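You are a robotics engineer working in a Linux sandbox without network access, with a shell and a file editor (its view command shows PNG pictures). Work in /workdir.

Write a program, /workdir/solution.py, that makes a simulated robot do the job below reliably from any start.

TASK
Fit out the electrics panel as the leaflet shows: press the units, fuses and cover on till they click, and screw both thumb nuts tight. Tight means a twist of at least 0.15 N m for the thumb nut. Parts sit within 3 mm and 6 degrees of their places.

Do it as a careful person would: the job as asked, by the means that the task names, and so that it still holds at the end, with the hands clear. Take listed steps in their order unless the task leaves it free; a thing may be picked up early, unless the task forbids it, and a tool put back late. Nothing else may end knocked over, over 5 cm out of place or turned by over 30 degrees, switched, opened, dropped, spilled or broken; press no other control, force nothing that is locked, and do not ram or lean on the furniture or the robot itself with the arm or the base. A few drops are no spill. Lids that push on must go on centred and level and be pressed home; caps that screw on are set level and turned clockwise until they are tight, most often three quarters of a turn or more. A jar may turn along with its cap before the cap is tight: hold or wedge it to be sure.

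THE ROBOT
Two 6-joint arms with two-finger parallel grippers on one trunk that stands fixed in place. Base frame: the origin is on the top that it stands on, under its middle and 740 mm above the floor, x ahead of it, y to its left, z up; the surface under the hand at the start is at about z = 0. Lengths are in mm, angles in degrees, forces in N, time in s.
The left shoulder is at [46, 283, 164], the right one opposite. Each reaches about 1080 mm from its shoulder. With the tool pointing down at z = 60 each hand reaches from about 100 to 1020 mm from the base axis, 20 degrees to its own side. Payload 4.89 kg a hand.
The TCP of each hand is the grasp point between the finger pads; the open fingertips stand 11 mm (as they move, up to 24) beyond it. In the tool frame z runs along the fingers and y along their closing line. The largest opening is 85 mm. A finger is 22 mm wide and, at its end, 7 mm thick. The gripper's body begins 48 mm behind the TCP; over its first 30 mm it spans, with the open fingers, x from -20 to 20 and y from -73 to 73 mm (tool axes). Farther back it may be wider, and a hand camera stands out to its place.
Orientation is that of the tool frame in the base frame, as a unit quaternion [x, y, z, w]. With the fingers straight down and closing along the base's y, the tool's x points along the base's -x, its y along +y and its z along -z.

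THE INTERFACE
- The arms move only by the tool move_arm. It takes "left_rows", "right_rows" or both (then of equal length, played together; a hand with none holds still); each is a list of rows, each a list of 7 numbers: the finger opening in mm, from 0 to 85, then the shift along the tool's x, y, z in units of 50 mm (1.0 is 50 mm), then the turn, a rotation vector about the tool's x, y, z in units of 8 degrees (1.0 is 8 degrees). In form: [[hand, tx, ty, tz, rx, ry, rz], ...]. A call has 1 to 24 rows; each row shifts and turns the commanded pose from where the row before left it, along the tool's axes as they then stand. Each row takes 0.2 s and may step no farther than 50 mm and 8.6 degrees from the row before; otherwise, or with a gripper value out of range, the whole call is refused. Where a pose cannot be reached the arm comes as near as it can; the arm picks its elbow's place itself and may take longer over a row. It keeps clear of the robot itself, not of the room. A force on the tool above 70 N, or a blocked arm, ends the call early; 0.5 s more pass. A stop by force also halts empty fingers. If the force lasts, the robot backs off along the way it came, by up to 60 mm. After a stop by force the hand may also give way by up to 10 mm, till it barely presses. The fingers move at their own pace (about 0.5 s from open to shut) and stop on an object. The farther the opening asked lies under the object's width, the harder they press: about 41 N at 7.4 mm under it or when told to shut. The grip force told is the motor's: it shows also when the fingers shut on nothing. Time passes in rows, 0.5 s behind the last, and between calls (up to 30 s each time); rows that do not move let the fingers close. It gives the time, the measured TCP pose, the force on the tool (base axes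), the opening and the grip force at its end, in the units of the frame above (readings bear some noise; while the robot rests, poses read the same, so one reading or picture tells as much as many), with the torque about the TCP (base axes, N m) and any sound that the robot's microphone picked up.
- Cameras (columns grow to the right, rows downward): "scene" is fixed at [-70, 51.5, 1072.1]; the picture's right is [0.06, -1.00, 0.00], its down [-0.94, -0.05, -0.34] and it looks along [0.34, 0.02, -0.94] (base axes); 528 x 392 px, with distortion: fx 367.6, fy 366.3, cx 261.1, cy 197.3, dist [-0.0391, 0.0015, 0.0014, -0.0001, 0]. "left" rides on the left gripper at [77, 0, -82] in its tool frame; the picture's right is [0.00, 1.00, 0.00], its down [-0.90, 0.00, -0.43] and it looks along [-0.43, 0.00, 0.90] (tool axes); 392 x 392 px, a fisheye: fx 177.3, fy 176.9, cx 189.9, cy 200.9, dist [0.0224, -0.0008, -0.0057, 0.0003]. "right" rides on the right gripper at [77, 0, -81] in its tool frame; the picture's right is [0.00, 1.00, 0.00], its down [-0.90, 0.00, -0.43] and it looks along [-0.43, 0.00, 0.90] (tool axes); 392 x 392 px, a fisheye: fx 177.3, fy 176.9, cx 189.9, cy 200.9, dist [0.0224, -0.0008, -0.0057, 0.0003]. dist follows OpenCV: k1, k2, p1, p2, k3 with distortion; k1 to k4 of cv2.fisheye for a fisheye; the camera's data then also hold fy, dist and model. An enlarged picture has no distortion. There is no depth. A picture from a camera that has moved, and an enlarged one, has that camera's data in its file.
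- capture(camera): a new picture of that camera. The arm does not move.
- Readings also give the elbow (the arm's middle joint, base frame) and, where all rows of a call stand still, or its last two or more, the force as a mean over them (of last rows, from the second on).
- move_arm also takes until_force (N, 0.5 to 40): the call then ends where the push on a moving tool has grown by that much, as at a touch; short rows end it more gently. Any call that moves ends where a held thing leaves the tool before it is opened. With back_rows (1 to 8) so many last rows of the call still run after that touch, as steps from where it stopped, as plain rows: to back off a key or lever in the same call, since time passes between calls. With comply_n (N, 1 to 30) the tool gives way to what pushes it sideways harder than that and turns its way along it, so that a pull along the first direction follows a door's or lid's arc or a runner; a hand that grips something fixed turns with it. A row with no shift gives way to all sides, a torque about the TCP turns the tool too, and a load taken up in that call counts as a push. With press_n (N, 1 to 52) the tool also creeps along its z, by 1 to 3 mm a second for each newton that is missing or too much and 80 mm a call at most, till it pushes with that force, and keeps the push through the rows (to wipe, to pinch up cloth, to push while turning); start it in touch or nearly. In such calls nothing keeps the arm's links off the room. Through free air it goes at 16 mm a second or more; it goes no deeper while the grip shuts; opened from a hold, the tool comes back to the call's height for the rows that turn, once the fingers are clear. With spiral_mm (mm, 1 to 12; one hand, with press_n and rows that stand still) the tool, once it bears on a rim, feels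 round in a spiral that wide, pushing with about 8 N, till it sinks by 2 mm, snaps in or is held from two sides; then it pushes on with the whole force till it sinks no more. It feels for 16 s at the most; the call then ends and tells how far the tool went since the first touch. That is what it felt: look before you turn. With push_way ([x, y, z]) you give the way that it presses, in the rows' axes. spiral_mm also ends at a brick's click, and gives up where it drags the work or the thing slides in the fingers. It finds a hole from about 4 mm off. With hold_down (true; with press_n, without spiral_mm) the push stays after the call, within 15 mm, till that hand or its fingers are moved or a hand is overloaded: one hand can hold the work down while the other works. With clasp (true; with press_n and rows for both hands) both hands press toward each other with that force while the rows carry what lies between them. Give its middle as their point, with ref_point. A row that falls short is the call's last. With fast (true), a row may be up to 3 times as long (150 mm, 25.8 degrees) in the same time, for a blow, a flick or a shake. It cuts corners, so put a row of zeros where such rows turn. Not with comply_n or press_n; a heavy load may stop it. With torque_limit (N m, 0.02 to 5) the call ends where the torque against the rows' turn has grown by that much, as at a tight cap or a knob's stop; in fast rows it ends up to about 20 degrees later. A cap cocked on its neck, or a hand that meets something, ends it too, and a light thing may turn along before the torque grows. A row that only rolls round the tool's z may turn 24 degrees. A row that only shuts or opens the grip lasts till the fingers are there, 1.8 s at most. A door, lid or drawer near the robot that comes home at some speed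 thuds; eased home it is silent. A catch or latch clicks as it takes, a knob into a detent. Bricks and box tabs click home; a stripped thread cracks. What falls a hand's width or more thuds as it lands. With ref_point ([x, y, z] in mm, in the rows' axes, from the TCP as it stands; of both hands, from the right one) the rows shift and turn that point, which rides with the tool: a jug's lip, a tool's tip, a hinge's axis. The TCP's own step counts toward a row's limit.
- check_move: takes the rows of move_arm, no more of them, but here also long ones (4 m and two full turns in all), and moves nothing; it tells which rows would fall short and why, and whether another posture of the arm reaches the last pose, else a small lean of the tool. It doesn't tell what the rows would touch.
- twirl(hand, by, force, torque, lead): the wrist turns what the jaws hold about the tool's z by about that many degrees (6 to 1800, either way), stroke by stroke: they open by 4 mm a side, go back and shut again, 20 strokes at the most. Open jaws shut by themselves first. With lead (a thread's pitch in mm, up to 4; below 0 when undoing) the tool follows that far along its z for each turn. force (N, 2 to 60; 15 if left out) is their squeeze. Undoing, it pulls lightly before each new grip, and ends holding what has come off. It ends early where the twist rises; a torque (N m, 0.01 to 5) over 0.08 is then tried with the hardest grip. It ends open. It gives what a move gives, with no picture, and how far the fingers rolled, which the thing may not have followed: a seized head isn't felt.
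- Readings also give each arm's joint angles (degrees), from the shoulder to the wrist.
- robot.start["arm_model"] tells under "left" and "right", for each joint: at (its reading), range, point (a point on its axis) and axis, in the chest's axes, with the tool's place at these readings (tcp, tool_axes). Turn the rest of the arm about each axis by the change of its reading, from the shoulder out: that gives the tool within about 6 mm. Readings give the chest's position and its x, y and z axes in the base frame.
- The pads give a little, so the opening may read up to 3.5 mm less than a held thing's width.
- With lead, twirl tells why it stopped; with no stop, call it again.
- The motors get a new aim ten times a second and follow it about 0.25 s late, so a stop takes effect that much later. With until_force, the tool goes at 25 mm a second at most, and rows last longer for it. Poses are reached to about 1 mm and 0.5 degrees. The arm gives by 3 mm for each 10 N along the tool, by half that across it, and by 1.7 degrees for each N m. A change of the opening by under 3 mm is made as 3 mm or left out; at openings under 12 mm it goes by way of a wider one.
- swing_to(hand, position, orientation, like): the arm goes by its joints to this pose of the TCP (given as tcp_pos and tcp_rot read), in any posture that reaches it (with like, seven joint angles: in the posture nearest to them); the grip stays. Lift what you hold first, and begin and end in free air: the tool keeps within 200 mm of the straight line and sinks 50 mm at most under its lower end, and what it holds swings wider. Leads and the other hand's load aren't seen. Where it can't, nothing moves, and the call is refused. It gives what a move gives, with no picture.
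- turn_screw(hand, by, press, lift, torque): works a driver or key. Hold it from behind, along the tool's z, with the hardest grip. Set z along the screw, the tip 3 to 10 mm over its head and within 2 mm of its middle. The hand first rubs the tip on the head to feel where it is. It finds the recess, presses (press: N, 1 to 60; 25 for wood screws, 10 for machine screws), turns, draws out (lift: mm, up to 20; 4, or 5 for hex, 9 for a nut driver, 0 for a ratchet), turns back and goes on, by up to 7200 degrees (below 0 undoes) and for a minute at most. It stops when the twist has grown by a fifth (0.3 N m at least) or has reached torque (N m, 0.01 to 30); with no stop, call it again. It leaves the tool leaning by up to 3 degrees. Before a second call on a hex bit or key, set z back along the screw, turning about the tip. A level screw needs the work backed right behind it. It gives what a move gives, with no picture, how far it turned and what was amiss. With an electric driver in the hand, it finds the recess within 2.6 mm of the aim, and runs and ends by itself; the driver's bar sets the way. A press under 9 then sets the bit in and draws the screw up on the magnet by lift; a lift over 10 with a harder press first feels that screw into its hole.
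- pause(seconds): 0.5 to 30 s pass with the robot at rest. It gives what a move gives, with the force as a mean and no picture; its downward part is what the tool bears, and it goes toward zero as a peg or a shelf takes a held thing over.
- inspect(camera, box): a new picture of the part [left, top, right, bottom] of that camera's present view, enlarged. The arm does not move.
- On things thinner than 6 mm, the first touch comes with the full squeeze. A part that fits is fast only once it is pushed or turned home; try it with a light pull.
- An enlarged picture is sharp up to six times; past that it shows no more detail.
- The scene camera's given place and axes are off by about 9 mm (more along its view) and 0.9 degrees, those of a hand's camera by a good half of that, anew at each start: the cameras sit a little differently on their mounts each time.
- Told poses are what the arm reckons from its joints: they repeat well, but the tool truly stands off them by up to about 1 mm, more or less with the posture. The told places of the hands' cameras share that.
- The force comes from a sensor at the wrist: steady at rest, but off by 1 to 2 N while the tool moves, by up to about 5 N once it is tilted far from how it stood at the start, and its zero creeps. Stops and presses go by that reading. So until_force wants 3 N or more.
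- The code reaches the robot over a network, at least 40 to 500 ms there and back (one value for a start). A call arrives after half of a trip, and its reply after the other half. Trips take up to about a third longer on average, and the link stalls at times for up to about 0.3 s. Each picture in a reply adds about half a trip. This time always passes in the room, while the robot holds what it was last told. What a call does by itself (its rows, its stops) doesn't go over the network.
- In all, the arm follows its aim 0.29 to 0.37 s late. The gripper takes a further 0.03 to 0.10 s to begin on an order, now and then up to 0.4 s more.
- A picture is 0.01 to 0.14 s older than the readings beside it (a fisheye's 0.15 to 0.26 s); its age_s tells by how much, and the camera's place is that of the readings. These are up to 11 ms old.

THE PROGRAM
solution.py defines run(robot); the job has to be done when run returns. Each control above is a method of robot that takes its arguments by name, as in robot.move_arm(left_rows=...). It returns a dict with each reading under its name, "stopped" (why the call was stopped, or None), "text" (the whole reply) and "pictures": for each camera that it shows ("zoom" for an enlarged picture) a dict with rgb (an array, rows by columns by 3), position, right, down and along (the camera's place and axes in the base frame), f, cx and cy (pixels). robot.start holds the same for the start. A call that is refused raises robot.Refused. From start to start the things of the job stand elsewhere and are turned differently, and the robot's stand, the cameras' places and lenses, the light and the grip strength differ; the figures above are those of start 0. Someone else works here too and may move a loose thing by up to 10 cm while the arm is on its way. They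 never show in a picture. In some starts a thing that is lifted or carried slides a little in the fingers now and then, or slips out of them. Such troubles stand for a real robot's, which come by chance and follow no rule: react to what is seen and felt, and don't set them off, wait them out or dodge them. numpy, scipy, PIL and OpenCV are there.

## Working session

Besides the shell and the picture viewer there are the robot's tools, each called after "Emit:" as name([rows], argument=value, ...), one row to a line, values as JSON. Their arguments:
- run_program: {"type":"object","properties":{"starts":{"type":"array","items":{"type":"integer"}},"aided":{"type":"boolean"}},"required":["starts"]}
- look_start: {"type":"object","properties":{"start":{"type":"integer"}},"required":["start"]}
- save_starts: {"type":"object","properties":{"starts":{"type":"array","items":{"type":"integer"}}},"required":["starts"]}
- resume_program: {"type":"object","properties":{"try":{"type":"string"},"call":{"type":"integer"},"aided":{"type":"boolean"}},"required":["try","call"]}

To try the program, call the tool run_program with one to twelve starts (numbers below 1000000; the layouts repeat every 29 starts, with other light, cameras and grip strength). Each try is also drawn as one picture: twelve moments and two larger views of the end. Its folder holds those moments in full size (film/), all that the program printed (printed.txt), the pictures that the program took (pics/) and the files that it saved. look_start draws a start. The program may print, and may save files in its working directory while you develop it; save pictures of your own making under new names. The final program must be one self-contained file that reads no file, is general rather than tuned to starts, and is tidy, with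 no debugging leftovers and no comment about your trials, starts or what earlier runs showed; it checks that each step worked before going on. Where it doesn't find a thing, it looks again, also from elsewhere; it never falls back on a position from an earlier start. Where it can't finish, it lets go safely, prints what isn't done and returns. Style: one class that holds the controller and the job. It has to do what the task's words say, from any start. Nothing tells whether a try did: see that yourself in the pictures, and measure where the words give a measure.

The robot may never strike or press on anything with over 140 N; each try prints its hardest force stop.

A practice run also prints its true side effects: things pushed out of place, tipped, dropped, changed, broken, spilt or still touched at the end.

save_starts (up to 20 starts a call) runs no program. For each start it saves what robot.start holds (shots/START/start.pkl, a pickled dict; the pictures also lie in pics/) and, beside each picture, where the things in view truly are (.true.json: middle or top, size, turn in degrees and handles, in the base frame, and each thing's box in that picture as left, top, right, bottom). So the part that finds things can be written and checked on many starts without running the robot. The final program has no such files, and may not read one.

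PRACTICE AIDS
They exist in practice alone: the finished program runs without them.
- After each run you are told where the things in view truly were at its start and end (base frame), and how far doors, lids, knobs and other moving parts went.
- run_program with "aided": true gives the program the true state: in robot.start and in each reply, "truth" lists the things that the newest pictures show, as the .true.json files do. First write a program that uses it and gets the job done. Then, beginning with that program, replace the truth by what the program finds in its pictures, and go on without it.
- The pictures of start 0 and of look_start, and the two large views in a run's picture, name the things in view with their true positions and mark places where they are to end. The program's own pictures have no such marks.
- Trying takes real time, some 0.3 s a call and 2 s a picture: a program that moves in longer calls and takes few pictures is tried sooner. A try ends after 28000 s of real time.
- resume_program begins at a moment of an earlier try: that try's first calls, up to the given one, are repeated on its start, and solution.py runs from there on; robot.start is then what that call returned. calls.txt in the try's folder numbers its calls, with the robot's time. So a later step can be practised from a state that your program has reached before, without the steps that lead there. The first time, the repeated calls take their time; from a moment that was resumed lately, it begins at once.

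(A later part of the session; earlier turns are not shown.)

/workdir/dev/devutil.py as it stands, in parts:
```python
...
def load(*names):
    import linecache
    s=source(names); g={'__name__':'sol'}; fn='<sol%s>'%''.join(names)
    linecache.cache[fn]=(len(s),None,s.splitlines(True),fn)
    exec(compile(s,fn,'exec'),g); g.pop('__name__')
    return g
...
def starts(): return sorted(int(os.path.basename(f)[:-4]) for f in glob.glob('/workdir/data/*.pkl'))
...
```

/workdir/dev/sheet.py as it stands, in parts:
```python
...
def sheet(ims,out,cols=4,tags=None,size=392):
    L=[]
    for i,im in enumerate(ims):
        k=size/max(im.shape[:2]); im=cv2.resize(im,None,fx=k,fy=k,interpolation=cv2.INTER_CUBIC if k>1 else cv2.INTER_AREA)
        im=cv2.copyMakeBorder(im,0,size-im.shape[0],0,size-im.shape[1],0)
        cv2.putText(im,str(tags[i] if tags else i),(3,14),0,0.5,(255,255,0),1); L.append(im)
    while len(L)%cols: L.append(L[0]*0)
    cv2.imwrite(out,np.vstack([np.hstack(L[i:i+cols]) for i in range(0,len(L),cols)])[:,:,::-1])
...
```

```bash
cd /workdir/dev; cat src/d_things.py src/e_regions.py src/m_move.py
```

```text
# ----------------------------------------------------------------------------
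# The things of the job. The panel's frame lies on the table under its middle,
# x toward the leaflet. A part's frame has z up and x across as it is fitted.
# ----------------------------------------------------------------------------

BOARD_TOP, PANEL_TOP, SOCKET_TOP, BLOCK_TOP, TRAY_TOP, STUD_TOP = 12.0, 32.0, 44.0, 46.0, 54.0, 140.0
SOCKETS = {"ignition unit": ((58, -85), (14.2, 30.2)), "regulator": ((4, -85), (16.2, 20.2)),
           "flasher": ((-52, -105), (11.2, 16.2)), "relay": ((-52, -40), (20.2, 20.2))}
SLOTS = {"red": (-48, 108), "blue": (-48, 84), "yellow": (-48, 60), "green": (-48, 36)}
BLOCK, TRAY = (-48, 72), (50, 56.6)
STUDS = [(50, 56.6 + 72.7), (50, 56.6 - 72.7)]

PANEL = shape(
    [box("light", np.add(hole, 10.2), (PANEL_TOP, SOCKET_TOP), at) for at, hole in SOCKETS.values()]
    + [box("light", (28, 98.2), (37.5, BLOCK_TOP), BLOCK), box("light", (38, 108), (PANEL_TOP, 37.5), BLOCK),
       box("dark", (54.2, 124.4), (PANEL_TOP, TRAY_TOP), TRAY)]
    + [drum("light", 6.2, (PANEL_TOP + 12, STUD_TOP), at, sides=16) for at in STUDS],
    [mark(hole, SOCKET_TOP, at, colour="dark") for at, hole in SOCKETS.values()]
    + [mark((14.8, 2.2), BLOCK_TOP, at, colour="dark") for at in SLOTS.values()]
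    + [mark((11.5, 17.5), PANEL_TOP, (-76, at[1]), colour=colour) for colour, at in SLOTS.items()]
    + [mark((9.6, 9.6), 33.7, (x, y), 12, colour="light") for x in (80, -80) for y in (130, -130)], patch=4)
BOARD = ([box("dark", (190, 290), (BOARD_TOP, PANEL_TOP)), box("wood", (310, 740), (0, BOARD_TOP), (-20, 0)),
          box("wood", (32, 160), (BOARD_TOP, 20), (-140, 262))]
         + [box("wood", (44, 10), (BOARD_TOP, 22), (-15, y)) for y in (222, 302)]
         + [box("wood", np.add(SOCKETS[name][1], 14), (BOARD_TOP, 22), at) for name, at in
            zip(SOCKETS, [(75, -225), (75, -320), (-20, -320), (-20, -225)])])
PLATE = shape([box("dark", (178, 278), (PANEL_TOP - 1, PANEL_TOP))], patch=14)
LEAFLET = shape(placed([box("light", (322, 420), (-4, 0), (161, 0))], pose((0, 0, 4), turn(Y * -54))), patch=16)
BASKET = shape([solid("orange", [(0, 280, 210), (85, 300, 230)]), box("blue", (190, 150), (0, 120))], patch=16)


PANEL_SPOTS = [(0, -80, 40), (-10, 72, 40)]
FIRST_SURVEY = [("left", (450, 330), [(490, 380), (470, 150), (250, 370)]), ("left", (450, 100), [(490, 270), (470, -50)]),
                ("right", (450, -400), [(490, -470), (490, -230), (270, -380)]),
                ("right", (450, -170), [(490, -340), (470, 0), (250, -150)]),
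                ("right", (200, -100), [(200, -260), (200, 60)]), ("right", (210, 170), [(200, 10), (210, 340)])]


# ----------------------------------------------------------------------------
# Finding shapes by their colours. A sight is a view whose pixels tell, for each
# colour, how much they speak for (+1) or against (-1) a surface of that colour.
# ----------------------------------------------------------------------------

CHROMA = np.array([(0, 0), (0, 0), (-0.4, 0.5), (0.8, -0.05), (0.5, -0.55), (0.08, -0.8), (-0.6, -0.48),
                   (-0.21, -0.15), (0.18, -0.26)])
GROUND = [COLOURS.index("mat"), COLOURS.index("wood")]


def chroma(rgb):
    """Two numbers for the colour, whatever the brightness, and one for the brightness."""
    logs = np.log(rgb.astype(np.float32) + 12)
    return logs @ np.float32([[1, 0, 1 / 3], [-1, -1, 1 / 3], [0, 1, 1 / 3]])


def colour_cast(views):
    """How the colours of the mat and the board differ in these pictures from those under white light."""
    pixels = np.vstack([chroma(view.rgb[::6, ::6]).reshape(-1, 3)[:, :2] for view in views])
    cast = np.zeros(2)
    for width in (0.12, 0.09, 0.07, 0.06, 0.06):
        misses = pixels[:, None] - CHROMA[GROUND] - cast
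        weights = np.exp(-np.sum(misses ** 2, 2) / (2 * width ** 2))
        cast += np.einsum("ij,ijk->k", weights, misses) / weights.sum()
    return cast


def colour_shares(view, cast):
    c = chroma(cv2.GaussianBlur(view.rgb, (0, 0), 0.8))
    spread = np.array([0.07, 0.07, 0.2, 0.2, 0.13, 0.2, 0.14, 0.07, 0.08])
    merit = -np.sum((c[..., None, :2] - cast - CHROMA) ** 2, -1) / (2 * spread ** 2) - 2 * np.log(spread)
    merit[..., 0] -= (c[..., 2] - 4.75) * 5
    merit[..., 1] += (c[..., 2] - 4.75) * 5
    merit[..., :2] -= np.abs(c[..., 2:] - 4.75) * 5
    shares = np.exp(merit - merit.max(-1, keepdims=True))
    return np.float32(shares / shares.sum(-1, keepdims=True))


def evidence(view, cast):
    if "evidence" not in view.tones:
        shares = colour_shares(view, cast)
        ground = shares[..., GROUND].sum(-1, keepdims=True)
        odds = np.log((shares + 0.02) / (ground + 0.3 * (1 - ground - shares).clip(0) + 0.02))
        view.tones["evidence"] = np.ascontiguousarray((odds / 3).clip(-1, 1).transpose(2, 0, 1)[:GROUND[0]])
    return view.tones["evidence"]


def sight(view, cast, point, radius, blur, solids, size=96):
    """The evidence round the point, blurred by so many mm. What the robot or the solids hide counts for nothing,
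    nor does their colour where they lie behind."""
    eye = view.camera[:3, 3]
    distance = np.linalg.norm(point - eye)
    camera = frame(eye, point - eye, view.camera[:3, 0])
    grid = np.stack(np.meshgrid(*[np.linspace(-radius, radius, size)] * 2), -1)
    plane = point + grid @ camera[:3, :2].T
    uv = project(view, plane)
    some = plane[1::3, 1::3].reshape(-1, 3)
    blind = hidden(some, eye, view.screens, 2.0) | shaded(some, eye, *view.arms)
    known = np.ones((GROUND[0], len(some)), bool)
    for s in solids:
        if gaps(eye + np.linspace(0, 1.8, 25)[:, None] * (point - eye), [s]).min() < 1.5 * radius + 20:
            front = hidden(some, eye, [s], 1.0)
            blind |= front
            if COLOURS.index(s.colour) < len(known):
                known[COLOURS.index(s.colour)] &= ~hidden(eye + 1.8 * (some - eye), eye, [s], 1.0)

    def full(mask):
        return mask.reshape(size // 3, -1).repeat(3, 0).repeat(3, 1)

    shown = in_picture(view, uv, 1) & ~full(blind)
    shown[[0, -1]] = shown[:, [0, -1]] = False
    maps = [sample(plain, uv) * shown for plain in evidence(view, cast)]
    maps = [np.dstack([np.where(full(sure), one, np.minimum(one, 0)), shown & full(sure)]) for one, sure in zip(maps, known)]
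    maps = [cv2.GaussianBlur(np.float32(one), (0, 0), blur * size / (2 * radius)) for one in maps]
    return Record(f=distance * (size - 1) / (2 * radius), size=size, camera=camera, distance=distance,
                  maps=np.vstack(maps), shown=shown[size // 3:-size // 3, size // 3:-size // 3].mean())


def coverage(skin, poses, sights):
    """For each pose: the evidence summed over the shape as the sights show it, and the area that they show."""
    total = np.zeros((len(poses), 2))
    for s in sights:
        A = np.float32(inverse(s.camera) @ poses)
        v = A[:, :3, :3] @ skin.points.T + A[:, :3, 3:]
        toward = unit(-np.einsum("mij,mi->mj", A[:, :3, :3], v.mean(2))).astype(np.float32)
        near = 1 / np.maximum(v[:, 2], 1)
        areas = np.maximum(toward @ skin.facing.T, 0) * skin.seen[(toward @ DIRECTIONS.T).argmax(1)] * near ** 2
        u, w = ((v[:, i] * near * np.float32(s.f) + np.float32(s.size - 1) / 2).clip(0, s.size - 1) for i in (0, 1))
        found = cv2.remap(s.maps, u, w + np.float32(skin.colours * s.size), cv2.INTER_LINEAR)
        total += (areas[:, None] @ found)[:, 0] * s.distance ** 2
    return total.T


def jittered(poses, spread, random):
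    steps = random.normal(size=(len(poses), 6)) * spread * random.uniform(0.2, 1.2, (len(poses), 1))
    result = poses.copy()
    result[:, :3, :3] = turn(steps[:, 3:]) @ poses[:, :3, :3]
    result[:, :3, 3] += steps[:, :3]
    return result


def climb(merit, poses, spread, counts, random, tries=6):
    """Improves ever fewer of the best poses by ever smaller random steps. Returns them, the best first."""
    merits = merit(poses)
    for count, scale in zip(counts, np.geomspace(1, 0.25, len(counts))):
        best = np.argsort(-merits)[:count]
        poses, merits = poses[best], merits[best]
        trials = jittered(poses.repeat(tries, 0), np.multiply(spread, scale), random)
        gains = merit(trials).reshape(-1, tries)
        better = gains.max(1) > merits
        poses[better] = trials.reshape(-1, tries, 4, 4)[better, gains.argmax(1)[better]]
        merits = np.maximum(merits, gains.max(1))
    return poses[np.argsort(-merits)], -np.sort(-merits)


class PanelFitter:
    """Fits out the electrics panel. A step that fails raises RuntimeError and is tried again."""

    def __init__(self, robot):
        self.robot = robot
        self.reading = robot.start
        self.random = np.random.default_rng(0)
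        self.aim = {hand: self.tool(hand) for hand in HANDS}
        self.jaws = {hand: 85.0 for hand in HANDS}
        self.held = {hand: None for hand in HANDS}
        self.lens = {hand: robot.start["pictures"][hand] for hand in HANDS}
        self.told_mount = {hand: inverse(self.tool(hand)) @ camera_pose(self.lens[hand]) for hand in HANDS}
        self.mount = dict(self.told_mount)
        self.fixtures = {"room": ROOM + STAND, "unseen": UNSEEN}
        self.parts = {}

    # ------------------------------------------------------------------------
    # Readings and plain moves
    # ------------------------------------------------------------------------

    def tool(self, hand):
        return pose(self.reading[hand + "_tcp_pos"], Rotation.from_quat(self.reading[hand + "_tcp_rot"]).as_matrix())

    def joints(self, hand):
        return np.delete(np.array(self.reading[hand + "_joint angles"], float), 2)

    def opening(self, hand):
        return self.reading[hand + "_opening"]

    def force(self, hand):
        return np.array(self.reading.get(hand + "_mean force") or self.reading[hand + "_contact_force"], float)

    def call(self, control, **arguments):
        try:
            self.reading = getattr(self.robot, control)(**arguments)
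        except self.robot.Refused as refusal:
            raise RuntimeError(f"{control} was refused: {refusal}") from refusal
        return self.reading

    def take_aim(self, hand):
        """After a call that ended by feel, the aim is where the tool would spring to without its load."""
        T = self.tool(hand)
        self.aim[hand] = moved(T, -T[:3, :3] @ (self.force(hand) @ T[:3, :3] * [0.15, 0.15, 0.3]))

    def follow(self, hand, poses, **options):
        """Plays the poses as rows. Returns why that stopped, or None."""
        for first in range(0, len(poses), 24):
            some = poses[first:first + 24]
            steps = [inverse(A) @ B for A, B in zip([self.aim[hand]] + some, some)]
            rows = [np.r_[self.jaws[hand], step[:3, 3] / 50, turn_of(step) / 8].tolist() for step in steps]
            stopped = self.call("move_arm", **{hand + "_rows": rows}, **options)["stopped"]
            self.aim[hand] = some[-1]
            if stopped or "press_n" in options:
                self.take_aim(hand)
            if stopped:
                return stopped
        return None

    def line(self, A, B, step=48.0):
        change = difference(B, A)
        count = int(max(np.linalg.norm(change[:3]) / step, np.linalg.norm(change[3:]) / min(8.0, step / 3))) + 1
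        return [nudged(A, change * (i + 1) / count) for i in range(count)]

    def travel(self, hand, poses, exact):
        """Moves through free air. If it has to be exact, what is left over at the end is made up for."""
        goal = poses[-1]
        for _ in range(3):
            stopped = self.follow(hand, poses + [goal] * (exact < 2))
            if stopped:
                raise RuntimeError(f"the {hand} hand was stopped: {stopped}")
            miss = difference(goal, self.tool(hand))
            if max(np.linalg.norm(miss[:3]), np.linalg.norm(miss[3:])) <= exact:
                return
            self.aim[hand] = self.tool(hand)
            poses = self.line(self.aim[hand], goal)
        if np.linalg.norm(miss[:3]) > exact + 4:
            raise RuntimeError(f"the {hand} hand falls short")

    def slide(self, hand, T, step=48.0, exact=4.0):
        self.travel(hand, self.line(self.aim[hand], T, step), exact)

    def rest(self, hand, rows=2):
        self.follow(hand, [self.aim[hand]] * rows)

    def grip(self, hand, opening):
        self.jaws[hand] = float(np.clip(opening, 0, 85))
        self.rest(hand, 1)
        return self.opening(hand)

    def feel(self, hand, T, force=4.0, step=2.0):
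        """Goes toward T till it touches something. Tells whether it did."""
        return self.follow(hand, self.line(self.aim[hand], T, step), until_force=force) is not None

    # ------------------------------------------------------------------------
    # Keeping clear of things
    # ------------------------------------------------------------------------

    def obstacles(self, but=None):
        solids = [s for group in self.fixtures.values() for s in group]
        for part in self.parts.values():
            if part.pose is not None and part is not but and not part.hand:
                solids += placed(part.shape.solids, part.pose)
        return solids

    def load_balls(self, hand):
        balls, part = hand_balls(self.opening(hand)), self.held[hand]
        if part:
            balls = np.vstack([balls, np.c_[apply(part.in_hand, part.balls[:, :3]), part.balls[:, 3]]])
        return balls

    def room(self, hand, joints, solids, other=None, bare=False):
        """For rows of joint angles: the least gap between the arm and the solids, itself and the other arm."""
        extra = np.zeros((0, 4)) if bare else self.load_balls(hand)
        middles, radii = arm_balls(hand, joints, extra)
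        least = (gaps(middles[:, FIXED_BALLS:], solids) - radii[FIXED_BALLS:]).min(1)
        pairs = [(slice(WRIST_BALLS, None), middles[:, :TRUNK_BALLS], radii[:TRUNK_BALLS])]
        if other is not None:
            pairs.append((slice(None), *arm_balls(OTHER[hand], other, self.load_balls(OTHER[hand]))))
        for mine, theirs, their_radii in pairs:
            apart = np.linalg.norm(middles[:, mine, None] - theirs[:, None], axis=-1)
            least = np.minimum(least, (apart - radii[mine, None] - their_radii).min((1, 2)))
        return least

    def route(self, hand, goal):
        """Joint angles along a clear way to the goal: straight, over the top, or by a detour."""
        start, solids, other = self.joints(hand), self.obstacles(), self.joints(OTHER[hand])
        ends = self.room(hand, [start, goal], solids, other)

        def clear(corners):
            way = np.vstack([np.linspace(a, b, int(np.abs((b - a) * JOINT_SWING).max() / 12) + 2)
                             for a, b in zip(corners, corners[1:])])
            if wrist_reach(way).min() < min(LEAST_REACH, wrist_reach(start)) - 5:
                return None
            tools = arm_links(hand, way)[0][:, :3, 3]
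            margin = np.minimum(*(end - 2 + np.linalg.norm(tools - at, axis=1) / 8
                                  for end, at in zip(ends, tools[[0, -1]]))).clip(None, 22)
            fine = all((self.room(hand, way[i::4], solids, other) >= margin[i::4]).all()
                       for i in range(min(4, len(way))))
            return way if fine else None

        def raised(q, height):
            T = arm_links(hand, q)[0][0]
            q_up = solve_arm(hand, moved(T, Z * max(height - T[2, 3], 0)))
            return q if q_up is None else q_up

        tries = [[start, goal]] + [[start, raised(start, h), raised(goal, h), goal] for h in (130, 220, 330, 450)]
        for spread in np.linspace(5, 45, 150):
            ups = [raised(q, self.random.uniform(0, 400)) for q in (start, goal)]
            detour = ups[0] + (ups[1] - ups[0]) * self.random.random(6) + self.random.normal(0, spread, 6)
            tries.append([start, ups[0], detour.clip(*JOINT_RANGE.T), ups[1], goal])
        return next((way for way in map(clear, tries) if way is not None), None)

    def go(self, hand, T, opening=None, exact=4.0):
        """Takes the tool to T by a clear way; the other arm makes room if it has to."""
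        goal = solve_arm(hand, T)
        if goal is None:
            raise RuntimeError(f"the {hand} hand cannot reach there")
        way = self.route(hand, goal)
        if way is None:
            raise RuntimeError(f"there is no clear way for the {hand} hand")
        if opening is not None:
            self.jaws[hand] = float(np.clip(opening, 0, 85))
        poses, last = [], self.aim[hand]
        tools = list(arm_links(hand, way)[0][:-1]) + [T]
        for here, ahead in zip(tools, tools[1:]):
            if len(self.line(last, ahead)) > 1:
                poses += self.line(last, here)
                last = here
        self.travel(hand, poses + self.line(last, T), exact)

    def park(self, hand, joints=RESTING):
        if np.abs(self.joints(hand) - joints).max() > 3:
            self.go(hand, arm_links(hand, joints)[0][0])

    def make_room(self, hand, point):
        """Takes the other arm out of the way of work at the point."""
        other = OTHER[hand]
        if np.linalg.norm(point[:2] - ARM_BASE[:2] * [1, SIDE[other]]) < 430:
            self.park(other, STOWED)
        elif self.joints(other)[0] < 100:
            self.park(other)

    # ------------------------------------------------------------------------
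    # Pictures
    # ------------------------------------------------------------------------

    def look(self, hand, point, radius):
        """An enlarged picture, from where the hand is, of a ball round the point."""
        lens, camera = self.lens[hand], self.tool(hand) @ self.mount[hand]
        ray = apply(inverse(camera), point)
        middle = fisheye_pixel(lens, ray)
        half = max(16.0, lens["f"] * np.arctan(radius / np.linalg.norm(ray)))
        middle = middle.clip(half, lens["rgb"].shape[0] - half)
        window = [int(round(v)) for v in np.r_[middle - half, middle + half]]
        picture = self.robot.inspect(camera=hand, box=window)["pictures"]["zoom"]
        tool = camera_pose(picture) @ inverse(self.told_mount[hand])
        return Record(rgb=picture["rgb"], f=picture["f"], centre=np.array([picture["cx"], picture["cy"]]),
                      hand=hand, tool=tool, camera=tool @ self.mount[hand], tones={},
                      screens=placed(gripper(self.opening(hand))[:-1], tool), arms=self.arms_in_view(hand, self.joints(hand)))

    def arms_in_view(self, hand, joints):
        own = arm_balls(hand, joints, np.zeros((0, 4)))
        other = arm_balls(OTHER[hand], self.joints(OTHER[hand]), hand_balls(self.opening(OTHER[hand])))
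        return np.vstack([own[0][0, :TRUNK_BALLS], other[0][0]]), np.r_[own[1][:TRUNK_BALLS], other[1]]

    def camera_at(self, hand, position, yaw):
        """The pose, fingers down, that puts the hand's camera at the position."""
        T = pointing_down((0, 0, 0), yaw)
        return moved(T, position - (T @ self.mount[hand])[:3, 3])
```

```bash
cd /workdir/dev; cat src/n_look.py devutil.py gather.py t_cal.py sheet.py
```

```text
    def vantages(self, hand, point, radius, count):
        """Tool poses from which the hand's camera sees a ball round the point from different sides."""
        options = []
        for yaw, bearing, slant, farther in itertools.product(range(0, 360, 30), (0, -50, 50, -95, 95), (28, 12), (0, 80)):
            way = turn(Z * (yaw + bearing)) @ turn(Y * -slant) @ Z
            T = self.camera_at(hand, point + (185 + radius + farther) * way, yaw)
            q = solve_arm(hand, T)
            if q is not None:
                aside = angle_between(-way, (T @ self.mount[hand])[:3, 2]) + radius / 3
                options.append((T, q, way, slant / 4 - farther / 10 - 2 * max(aside - 45, 0)))
        if not options:
            return []
        poses, joints, ways, merits = (np.array(column) for column in zip(*options))
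        solids = self.obstacles()
        merits[self.room(hand, joints, solids, self.joints(OTHER[hand])) < 24] = -np.inf
        ring = point + np.c_[outline(6) * radius * 0.6, np.full(6, 5)]
        tall = [s for s in solids if s.corners[..., 2].max() > 60 and gaps(point, [s]) > 0]
        chosen, last, spread = [], self.joints(hand), np.full(len(poses), 42.0)
        while len(chosen) < count:
            worth = merits + spread - np.abs((joints - last) * JOINT_SWING).max(1) / (30 if chosen else 60)
            best = worth.argmax()
            if worth[best] < -60:
                break
            eye = (poses[best] @ self.mount[hand])[:3, 3]
            merits[best] = -np.inf
            if np.mean(hidden(ring, eye, tall) | shaded(ring, eye, *self.arms_in_view(hand, joints[best]))) < 0.3:
                chosen.append(poses[best])
                last, spread = joints[best], np.minimum(spread, angle_between(ways, ways[best]))
        return chosen

    def survey(self, stations):
        """Pictures of the table from above: each station is a hand, its camera's place and the spots to look at."""
        views = []
        for hand, place, spots in stations:
            self.make_room(hand, np.array(place))
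            self.go(hand, self.camera_at(hand, np.array([*place, 400.0]), 0), 85, exact=1.9)
            views += [self.look(hand, np.array([*spot, 0.0]), 175) for spot in spots]
        return views

    def panel_views(self, hand, panel):
        """Pairs of pictures of the panel, with the hand turned differently for each."""
        self.make_room(hand, panel[:3, 3])
        pairs = []
        for yaw in (-75, 10, 95):
            turned = yaw * -SIDE[hand]
            place = apply(panel, (-10, 0, 300)) + turn(Z * turned) @ X * -45
            self.go(hand, self.camera_at(hand, place, turned), 85, exact=1.9)
            pairs.append([self.look(hand, apply(panel, spot), 95) for spot in PANEL_SPOTS])
        return pairs

    def sights(self, views, point, radius, blur, solids=(), size=96):
        """The sights of the point in those views that show it."""
        views = [view for view in views if in_picture(view, project(view, point), -radius * view.f / 900)]
        sights = [sight(view, self.cast[view.hand], point, radius, blur, solids, size) for view in views]
        return [s for s in sights if s.shown > 0.15]

    def find_fixture(self, model, views, middle, spread, solids):
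        """Where a big thing that stands level is, within the spread (x, y, yaw) of the middle."""
        point = middle + model.hull.mean(0)
        sights = self.sights(views, point, max(spread) + max(model.size) / 2 + 30, 5, solids, 144)
        poses = np.array([pose(middle + [x, y, 0], turn(Z * yaw))
                          for x, y, yaw in self.random.uniform(-1, 1, (500, 3)) * spread])
        poses, _ = climb(lambda some: coverage(model.skin, some, sights)[0], poses, (18, 18, 0, 0, 0, 5),
                         (20, 12, 8, 6, 4, 4, 3, 3), self.random)
        gain, area = coverage(model.skin, poses[:1], sights)
        return poses[0], gain[0] / (area[0] + 1000)

    def calibrate(self, hand, panel, pairs):
        """Finds from the pairs of views how the hand's camera truly sits, and the panel as this arm reckons it."""
        seen = []
        for views in pairs:
            sights = [s for view, spot in zip(views, PANEL_SPOTS)
                      for s in self.sights([view], apply(panel, spot), 105, 1.5, size=144)]
            poses = jittered(panel[None].repeat(300, 0), (8, 8, 8, 0.2, 0.2, 1.5), self.random)
            poses, _ = climb(lambda some: coverage(PANEL.skin, some, sights)[0], poses, (2.5, 2.5, 4, 0.3, 0.3, 0.8),
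                             (12, 8, 6, 4, 4, 3, 3, 3), self.random)
            T, borne = fit_edges(PANEL, poses[0], views, (2.5, 2, 1.5, 1, 1, 0.8), play=0.05, stiffness=(1e-3,) * 6)
            if borne > 0.4:
                seen.append((views[0].tool, inverse(views[0].camera) @ T))
        if len(seen) < 3:
            raise RuntimeError(f"the {hand} camera did not make out the panel")

        def unpack(x):
            return nudged(self.told_mount[hand], x[:6]), pose((x[6], x[7], 0), turn(Z * x[8]))

        def misses(x):
            mount, T = unpack(x)
            return np.r_[np.concatenate([difference(tool @ mount @ there, T) / ([0.5] * 3 + [0.12] * 3)
                                         for tool, there in seen]), x[:6] / ([8] * 3 + [0.7] * 3)]

        result = least_squares(misses, np.r_[np.zeros(6), panel[:2, 3], turn_of(panel)[2]])
        self.mount[hand], self.panel[hand] = unpack(result.x)
        self.debug = result
import sys,pickle,glob,os,time,json
os.environ.setdefault('OMP_NUM_THREADS','1')
sys.path.insert(0,'/workdir/dev')
def source(names=()):
    return ''.join(open(f).read() for f in sorted(glob.glob('/workdir/dev/src/*.py')) if not names or f.split('/')[-1][0] in names)
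def load(*names):
    import linecache
    s=source(names); g={'__name__':'sol'}; fn='<sol%s>'%''.join(names)
    linecache.cache[fn]=(len(s),None,s.splitlines(True),fn)
    exec(compile(s,fn,'exec'),g); g.pop('__name__')
    return g
def start_number(): return int(os.getcwd().split('start')[-1].split('_')[0])
def truth_of(n):
    T={}
    for c in ['scene','left','right']:
        for t in json.load(open(f'/workdir/shots/{n%29}/pics/000_{c}.true.json'))['things']:
            if 'centre' in t: T[(t['name'],tuple(t['centre']))]=t
    return list(T.values())
class Spy:
    """wraps the robot and keeps the newest truth"""
    def __init__(s,robot): s.r=robot; s.start=robot.start; s.Refused=robot.Refused; s.truth=None; s.calls=0
    def __getattr__(s,k):
        f=getattr(s.r,k)
        def g(**a):
            r=f(**a); s.calls+=1
            if r.get('truth'): s.truth=r['truth']
            return r
        return g
def offline(g,n):
    import numpy as np
    D=pickle.load(open(f'/workdir/data/{n}.pkl','rb')); j=g['PanelFitter'].__new__(g['PanelFitter'])
    j.random=np.random.default_rng(0); j.told_mount=D['told']; j.mount=dict(D['told']); j.panel={}; j.parts={}; j.fixtures={'room':g['ROOM']+g['STAND']}
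    j.cast={h:g['colour_cast']([v for v in D['survey'] if v.hand==h]) for h in g['HANDS']}
    D['all']=D['survey']+[v for h in D['cal'] for p in D['cal'][h] for v in p]+[v for t,V in D['close'] for v in V]
    f=f'/workdir/data/cal{n}.pk'
    if os.path.exists(f) and g.get('CAL',True):
        j.mount,j.panel=pickle.load(open(f,'rb'))
        for v in D['all']: v.camera=v.tool@j.mount[v.hand]
    return D,j
def starts(): return sorted(int(os.path.basename(f)[:-4]) for f in glob.glob('/workdir/data/*.pkl'))
def draw(g,items,v,k=2):
    import cv2,numpy as np
    im=cv2.resize(v.rgb,None,fx=k,fy=k,interpolation=cv2.INTER_CUBIC)
    for model,T in items:
        for p in g['visible_edges'](model,T,v).uv: cv2.circle(im,tuple(np.round(((p+.5)*k-.5)*16).astype(int)),10*k,(255,0,255),-1,cv2.LINE_AA,4)
    return im
import sys,re
sys.path.insert(0,'/workdir/dev')
from devutil import *
globals().update(load())
np.set_printoptions(suppress=True,precision=1,linewidth=200)
class Dev(PanelFitter):
    def look(s,*a):
        v=PanelFitter.look(s,*a); v.truth=s.robot.truth; v.opening=s.opening(a[0]); v.clock=s.reading['clock']; return v
def run(robot):
    j=Dev(Spy(robot)); t0=time.time(); D={'told':j.told_mount,'start':start_number(),'close':[]}
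    D['survey']=j.survey(FIRST_SURVEY)
    T={}
    for t in truth_of(D['start'])+[t for v in D['survey'] for t in (v.truth['things'] if isinstance(v.truth,dict) else v.truth)]:
        if 'centre' in t: T[t['name'] if 'nut' not in t['name'] else ('nut',*np.round(np.array(t['centre'][:2])/4))]=t
    D['truth']=list(T.values())
    P=pose((*T['electrics panel']['centre'][:2],0)); L=T['electrics leaflet']
    j.fixtures['unseen']=[]; j.fixtures['panel']=placed(PANEL.solids+BOARD,P); j.fixtures['leaf']=placed(LEAFLET,pose((L['centre'][0]-97,L['centre'][1],0)))
    b=T['bike battery']; j.fixtures['bat']=[box('dark',(120,120),(0,b['foot_top_z'][1]),b['centre'][:2])]
    j.fixtures['basket']=[box('orange',(320,250),(0,140),(407,P[1,3]+530))]
    D['cal']={h:j.panel_views(h,P) for h in('right','left')}
    pass
    todo=[]
    for t in T.values():
        if t['name'].split()[0] in('electrics','orange') or 'shirt' in t['name']: continue
        p=np.array(t['centre']); h='left' if p[1]>P[1,3] else 'right'
        if np.linalg.norm(p[:2]-ARM_BASE[:2]*[1,SIDE[h]])<260: h=OTHER[h]
        todo.append((h,p[1]*-SIDE[h]*(1 if h=='left' else -1),t))
    for h,_,t in sorted(todo,key=lambda a:a[:2]):
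        p=np.array(t['centre']); r=np.linalg.norm(t['size'])/2; V=[]
        try:
            j.make_room(h,p); t1=time.time(); poses=j.vantages(h,p,r,3); t1=time.time()-t1
            for T_ in poses:
                j.go(h,T_,85,exact=1.9); V.append(j.look(h,p,r*1.15+14))
        except RuntimeError as e: print('ERR',e)
        D['close'].append((t,V)); len(V)<3 and print(t['name'],len(V))
    os.makedirs('/workdir/data',exist_ok=True); pickle.dump(D,open('/workdir/data/%d.pkl'%D['start'],'wb'))
from devutil import *
t0=time.time(); G=load(); globals().update(G); G['CAL']=False; print('load',time.time()-t0)
np.set_printoptions(suppress=True,precision=2,linewidth=200)
for n in map(int,sys.argv[1:]) if len(sys.argv)>1 else starts():
    D,j=offline(G,n); t0=time.time()
    tr=[t for t in D['truth'] if t['name']=='electrics panel'][0]['centre']
    P,q=j.find_fixture(PLATE,D['survey'],np.array([340,-20,0.]),(110,220,20),STAND); t1=time.time()
    o=f'{n} {P[:2,3]-tr[:2]} {turn_of(P)[2]:.1f} q{q:.2f} {t1-t0:.1f}s'
    for h in HANDS:
        try:
            j.calibrate(h,P,D['cal'][h]); r=j.debug; o+=f' | {r.x[:6]} {r.x[6:]-np.r_[tr[:2],0]} {np.abs(r.fun[:-6]).max():.1f}'
        except RuntimeError as e: o+=str(e)
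    print(o,round(time.time()-t1,1),flush=True); pickle.dump((j.mount,j.panel),open(f'/workdir/data/cal{n}.pk','wb'))
import sys,pickle,cv2,numpy as np
def sheet(ims,out,cols=4,tags=None,size=392):
    L=[]
    for i,im in enumerate(ims):
        k=size/max(im.shape[:2]); im=cv2.resize(im,None,fx=k,fy=k,interpolation=cv2.INTER_CUBIC if k>1 else cv2.INTER_AREA)
        im=cv2.copyMakeBorder(im,0,size-im.shape[0],0,size-im.shape[1],0)
        cv2.putText(im,str(tags[i] if tags else i),(3,14),0,0.5,(255,255,0),1); L.append(im)
    while len(L)%cols: L.append(L[0]*0)
    cv2.imwrite(out,np.vstack([np.hstack(L[i:i+cols]) for i in range(0,len(L),cols)])[:,:,::-1])
if __name__=='__main__':
    S=pickle.load(open(sys.argv[1],'rb')); idx=eval(sys.argv[2]) if len(sys.argv)>2 else range(len(S))
    idx=[i for i in idx if i<len(S)]
    sheet([S[i]['rgb'] for i in idx],sys.argv[5] if len(sys.argv)>5 else '/workdir/dev/a.png',int(sys.argv[3]) if len(sys.argv)>3 else 4,[f"{i} {S[i].get('tag','')} f{S[i]['f']:.0f}" for i in idx],int(sys.argv[4]) if len(sys.argv)>4 else 392)
```

```bash
cd /workdir/dev; cat panelfit.py; cat > t_show.py <<'E'
from devutil import *
from sheet import sheet
G=load(); globals().update(G)
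name=sys.argv[1]; ims=[];tags=[]
for n in starts():
    D=pickle.load(open(f'/workdir/data/{n}.pkl','rb'))
    for t,V in D['close']:
        if name in t['name'] and V:
            for k in eval(sys.argv[2]):
                if k<len(V): ims.append(V[k].rgb); tags.append(f"{n} t{t.get('tilt',0):.0f} y{t['yaw']:.0f}")
sheet(ims[:int(sys.argv[3])],'a.png',int(sys.argv[4]),tags,int(sys.argv[5]))
E
python t_show.py ignition [0] 14 5 300; python -c "
import pickle
D=pickle.load(open('/workdir/data/0.pkl','rb'))
for t in D['truth']: print(t)
"
```

```text
from devutil import *
import numpy; numpy.set_printoptions(suppress=True,linewidth=200)
globals().update(load('a','b'))
from lib0 import cam_of
from sheet import sheet
D=dict(zp=32.,zs=44.,zf=46.,zt=54.,zc=33.2,zstud=140.,
 ix=58.,iy=-85.,iw=30.,ih=14.,rx=4.,ry=-85.,rw=20.,rh=16.,ex=-52.,ey=-40.,ew=20.,eh=20.,fx=-52.,fy=-105.,fw=16.,fh=11.,wall=5.,
 bx=-48.,by=72.,pitch=24.,sl=14.8,sw=2.2,bw=28.,bl=98.,lx=-76.,ly=72.,lw=11.4,ll=17.4,cx=80.,cy=130.,cd=9.5,
 tx=50.,ty=56.5,tw=47.6,tl=117.,twall=3.,sx=50.,sy=56.5,sp=72.6,sd=6.,basew=38.,basel=107.5,zb=37.5)
FIX=['zp','zs','zf','zt','zstud']+(['cx','cy','fx','fy','by'] if len(sys.argv)>1 else [])
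def panel(d):
    d=Record(**d); S=[];M=[]
    for x,y,w,h in[(d.ix,d.iy,d.iw,d.ih),(d.rx,d.ry,d.rw,d.rh),(d.ex,d.ey,d.ew,d.eh),(d.fx,d.fy,d.fw,d.fh)]:
        S.append(box('white',(h+2*d.wall,w+2*d.wall),(d.zp,d.zs),(x,y))); M.append(mark((h,w),d.zs,(x,y)))
    S.append(box('grey',(d.bw,d.bl),(d.zb,d.zf),(d.bx,d.by)))
    S.append(box('grey',(d.basew,d.basel),(d.zp,d.zb),(d.bx,d.by)))
    for i in range(4):
        M.append(mark((d.sl,d.sw),d.zf,(d.bx,d.by+(i-1.5)*d.pitch))); M.append(mark((d.lw,d.ll),d.zp,(d.lx,d.ly+(i-1.5)*d.pitch)))
    for a in(1,-1):
        for b in(1,-1): M.append(mark((d.cd,d.cd),d.zc,(a*d.cx,b*d.cy),sides=12))
    S.append(box('dark',(d.tw+2*d.twall,d.tl+2*d.twall),(d.zp,d.zt),(d.tx,d.ty))); M.append(mark((d.tw,d.tl),d.zt,(d.tx,d.ty)))
    for a in(1,-1): S.append(drum('grey',d.sd,(42,d.zstud),(d.sx,d.sy+a*d.sp),sides=16))
    return shape(S,M,2.03)
S=[s for s in pickle.load(open('/workdir/runs/008_start0/shots.pkl','rb')) if s.get('tag')=='cal']
grp=[i//3 for i in range(len(S))]
S2=pickle.load(open('/workdir/runs/006_start0/shots.pkl','rb'))[10:28]; S+=S2; grp+=list(range(grp[-1]+1,grp[-1]+1+len(S2)))
S2=pickle.load(open('/workdir/runs/007_start0/shots.pkl','rb'))[15:19]; S+=S2; grp+=[grp[-1]+1]*2+[grp[-1]+2]*2
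def mkview(s,C): return Record(rgb=s['rgb'],f=s['f'],centre=np.array([s['cx'],s['cy']]),camera=C,screens=[],tones={})
def draw(model,T,v,k=2):
    im=cv2.resize(v.rgb,None,fx=k,fy=k,interpolation=cv2.INTER_CUBIC); m=visible_edges(model,T,v)
    for p in m.uv: cv2.circle(im,tuple(np.round(((p+.5)*k-.5)*16).astype(int)),16,(255,0,255),-1,cv2.LINE_AA,4)
    return im
FP=float(sys.argv[2]) if len(sys.argv)>2 else 1.
if __name__=='__main__':
    V=[mkview(s,cam_of(s)) for s in S]
    he={'right':np.array([1.1,3.7,-8,-.57,.13,-.43]),'left':np.array([-5.3,1.1,-6,.08,-.05,-.05])}
    he={h:pose(x[:3],turn(x[3:])) for h,x in he.items()}
    T=pose((363,55,0)); keys=list(D); G=max(grp)+1; dg=np.zeros((G,6))
    nk=len(keys); n=nk+6+12+6*G+2; fs={'left':0.,'right':0.}
    for it,reach in enumerate([3,2,2,1.5,1.5,1,1,1,1,1,1,1,1,1,.8,.8,.8]):
        mod=panel(D); dP=[]
        for k in keys:
            e=panel({**D,k:D[k]+1e-4}).edges.points; dP.append((e-mod.edges.points)/1e-4 if e.shape==mod.edges.points.shape else 0*mod.edges.points)
        dP=np.array(dP); H=np.zeros((n,n)); b=np.zeros(n); rs=[]
        for s,v,g in zip(S,V,grp):
            C0=cam_of(s)@he[s['hand']]; v.camera=nudged(C0,dg[g])
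            v.f=s['f']*(1+fs[s['hand']]/100); m=match_edges(mod,T,v,reach)
            if not len(m.uv): continue
            J=np.zeros((len(m.uv),n)); J[:,:nk]=np.einsum('knj,nj->nk',dP[:,m.index]@T[:3,:3].T,m.slope)
            J[:,nk:nk+6]=edge_rows(m,T[:3,3]); Jc=-edge_rows(m,v.camera[:3,3]); R=v.camera[:3,:3]
            o=nk+6+(6 if s['hand']=='left' else 0); J[:,o:o+3]=Jc[:,:3]@R; J[:,o+3:o+6]=Jc[:,3:]@R
            J[:,nk+18+6*g:nk+24+6*g]=Jc
            J[:,-1 if s['hand']=='left' else -2]=np.sum(m.normal*(m.uv-v.centre),1)/m.scale/100
            w=edge_weights(m,m.offset,reach/2.5)/(reach*0.4)**2; H+=J.T@(J*w[:,None]); b+=J.T@(w*m.offset); rs.append(m.offset[m.clear>.5])
        pr=np.r_[[1e6 if k in FIX else 1/3**2 for k in keys],1e-2,1e-2,1e6,1e2,1e2,1,np.full(12,1e-2),np.tile([1/.4**2]*3+[1/.05**2]*3,G),FP,FP]
        H+=np.diag(pr); b[nk+18:-2]-=pr[nk+18:-2]*dg.ravel()
        x=np.linalg.solve(H,b)
        for k,dx in zip(keys,x): D[k]+=dx
        T=nudged(T,x[nk:nk+6])
        for h,o in(('right',nk+6),('left',nk+12)): he[h]=he[h]@pose(x[o:o+3],turn(x[o+3:o+6]))
        dg+=x[nk+18:-2].reshape(G,6); fs['right']+=x[-2]; fs['left']+=x[-1]
        print(it,reach,np.median(np.abs(np.concatenate(rs))).round(3),difference(T,np.eye(4)).round(2),[difference(he[h],np.eye(4)).round(2) for h in he],fs)
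    print({k:round(float(v),2) for k,v in D.items()}); print(np.abs(dg).mean(0).round(2),np.abs(dg).max(0).round(2))
    pickle.dump((D,T,he),open('/workdir/dev/panel.pkl','wb'))
    mod=panel(D); sheet([draw(mod,T,V[i]) for i in(0,1,2,13,58,59)],'/workdir/dev/a.png',3,size=640)
{'name': 'bike battery', 'centre': [459.0, 393.0, 58.0], 'size': [113.0, 46.0, 91.0], 'yaw': -16.0, 'tilt': 0, 'foot_top_z': [12.0, 103.0]}
{'name': 'battery clamp bar', 'centre': [348.0, 317.0, 26.0], 'size': [164.0, 18.0, 8.0], 'yaw': -90.0, 'tilt': 0, 'foot_top_z': [22.0, 30.0]}
{'name': 'thumb nut', 'centre': [171.0, 259.0, 7.0], 'size': [23.0, 23.0, 14.0], 'yaw': 170.0, 'tilt': 0, 'foot_top_z': [0.0, 14.0]}
{'name': 'thumb nut', 'centre': [139.0, 91.0, 7.0], 'size': [23.0, 23.0, 14.0], 'yaw': 59.0, 'tilt': 0, 'foot_top_z': [0.0, 14.0]}
{'name': 'red blade fuse', 'centre': [145.0, 300.0, 3.0], 'size': [6.0, 19.0, 19.0], 'yaw': 61.0, 'tilt': 87, 'foot_top_z': [-1.0, 7.0]}
{'name': 'blue blade fuse', 'centre': [194.0, 308.0, 15.0], 'size': [6.0, 19.0, 19.0], 'yaw': 20.0, 'tilt': 87, 'foot_top_z': [11.0, 19.0]}
{'name': 'yellow blade fuse', 'centre': [110.0, 14.0, 3.0], 'size': [6.0, 19.0, 19.0], 'yaw': 157.0, 'tilt': 87, 'foot_top_z': [-1.0, 7.0]}
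{'name': 'green blade fuse', 'centre': [241.0, 440.0, 3.0], 'size': [6.0, 19.0, 19.0], 'yaw': -130.0, 'tilt': 87, 'foot_top_z': [-1.0, 7.0]}
{'name': 'fuse cover', 'centre': [233.0, -210.0, 25.0], 'size': [105.0, 35.0, 26.0], 'yaw': -90.0, 'tilt': 0, 'foot_top_z': [12.0, 38.0]}
{'name': 'ignition unit', 'centre': [448.0, -215.0, 38.0], 'size': [62.0, 24.0, 51.0], 'yaw': 41.0, 'tilt': 3, 'foot_top_z': [12.0, 64.0]}
{'name': 'finned regulator', 'centre': [399.0, -291.0, 25.0], 'size': [46.0, 26.0, 43.0], 'yaw': 117.0, 'tilt': 90, 'foot_top_z': [12.0, 38.0]}
{'name': 'starter relay', 'centre': [463.0, -129.0, 26.0], 'size': [28.0, 28.0, 37.0], 'yaw': -142.0, 'tilt': 90, 'foot_top_z': [12.0, 40.0]}
{'name': 'flasher can', 'centre': [463.0, -339.0, 22.0], 'size': [30.0, 30.0, 43.0], 'yaw': -75.0, 'tilt': 180, 'foot_top_z': [0.0, 43.0]}
{'name': 'electrics leaflet', 'centre': [617.0, 52.0, 133.0], 'size': [420.0, 193.0, 265.0], 'yaw': -88.0, 'tilt': 0, 'foot_top_z': [0.0, 265.0]}
{'name': 'electrics panel', 'centre': [363.0, 55.0, 76.0], 'size': [290.0, 190.0, 128.0], 'yaw': -90.0, 'tilt': 0, 'foot_top_z': [12.0, 140.0]}
{'name': 'electrics board', 'centre': [343.0, 55.0, 11.0], 'size': [740.0, 310.0, 22.0], 'yaw': -90.0, 'tilt': 0, 'foot_top_z': [0.0, 22.0]}
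{'name': 'blue work shirt', 'centre': [430.0, 587.0, 48.0], 'corners': [[323.0, 510.0, 6.0], [502.0, 519.0, 65.0], [507.0, 673.0, 7.0], [286.0, 660.0, 12.0]], 'top_z': 148.0, 'own_corners': [[428.0, 682.0, 8.0], [449.0, 575.0, 6.0], [305.0, 675.0, 16.0], [495.0, 653.0, 5.0]], 'lies_open': 0.12, 'neck': [390.0, 478.0, 8.0]}
{'name': 'orange washing basket', 'centre': [407.0, 581.0, 43.0], 'size': [230.0, 300.0, 85.0], 'yaw': -94.0, 'tilt': 0, 'foot_top_z': [0.0, 85.0]}
```

View /workdir/dev/a.png

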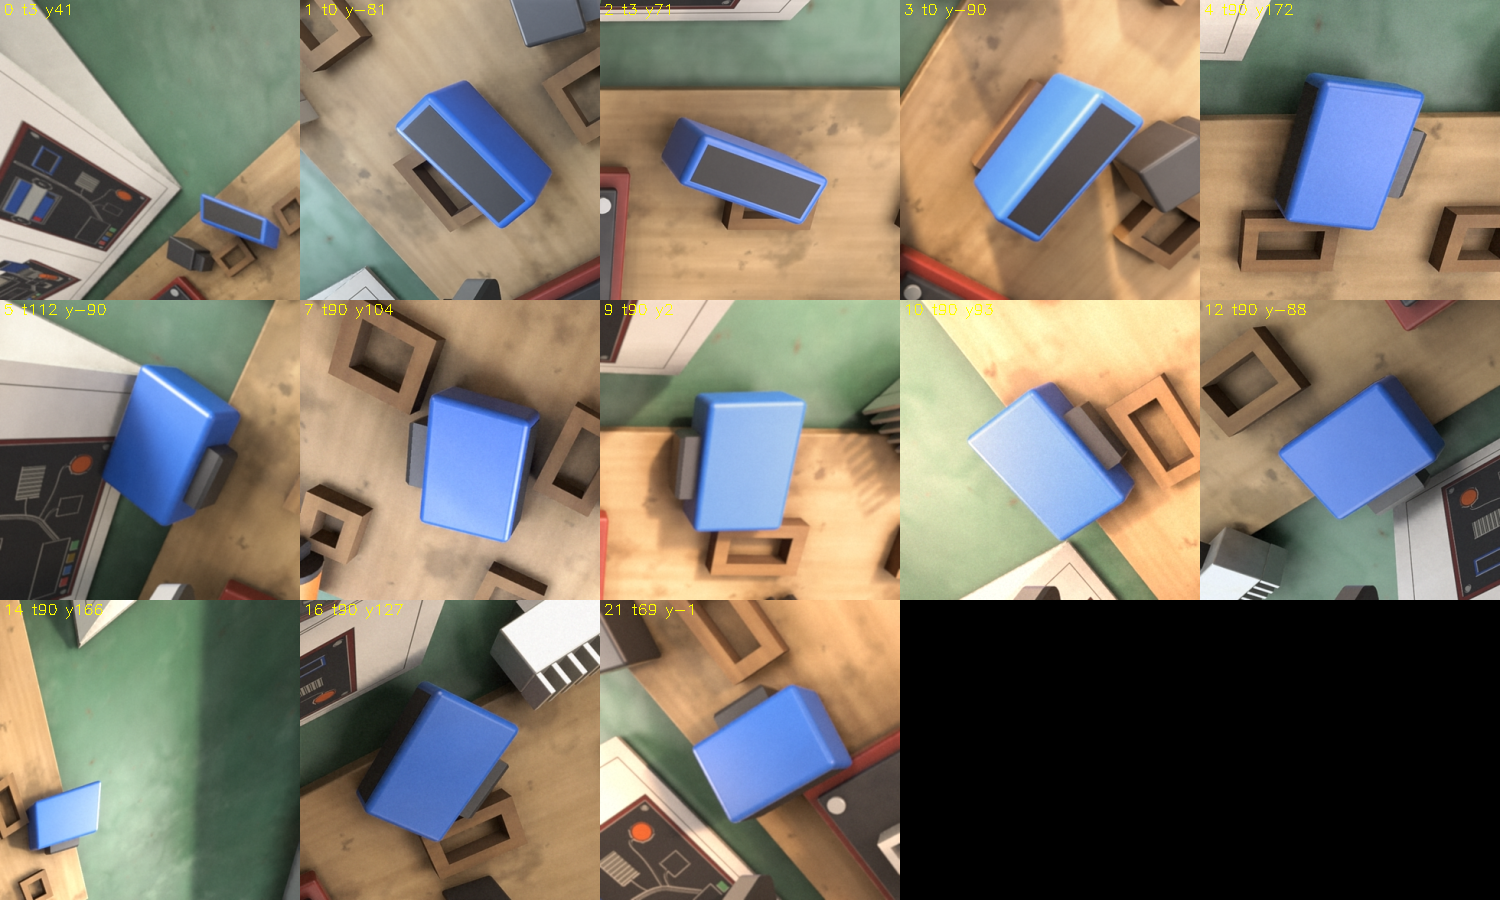

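```bash
cd /workdir/dev; cat > t_show2.py <<'E'
from devutil import *
from sheet import sheet
G=load(); globals().update(G)
ims=[];tags=[]
DD={}
for spec in sys.argv[3:]:
    name,*L=spec.split(':')
    for it in L:
        n,k=map(int,it.split('.'))
        if n not in DD: DD[n]=pickle.load(open(f'/workdir/data/{n}.pkl','rb'))
        t,V=[(t,V) for t,V in DD[n]['close'] if name in t['name']][k//3]
        im=V[k%3].rgb; ims.append(im[50:-50,50:-50]); tags.append(f"{n} t{t.get('tilt',0):.0f} y{t['yaw']:.0f}")
sheet(ims,'a.png',int(sys.argv[1]),tags,int(sys.argv[2]))
E
python t_show2.py 6 260 regulator:1.0:2.0:3.1:4.0:5.0:7.1 relay:1.0:2.0:3.1:4.0:5.0:7.1 flasher:1.0:2.0:3.1:4.0:5.0:7.1 "red blade:1.0:2.0:3.1" "yellow blade:4.0:5.0:7.1" nut:1.0:2.0:2.4:4.0:5.0:7.1
```

```text
(no output)
```

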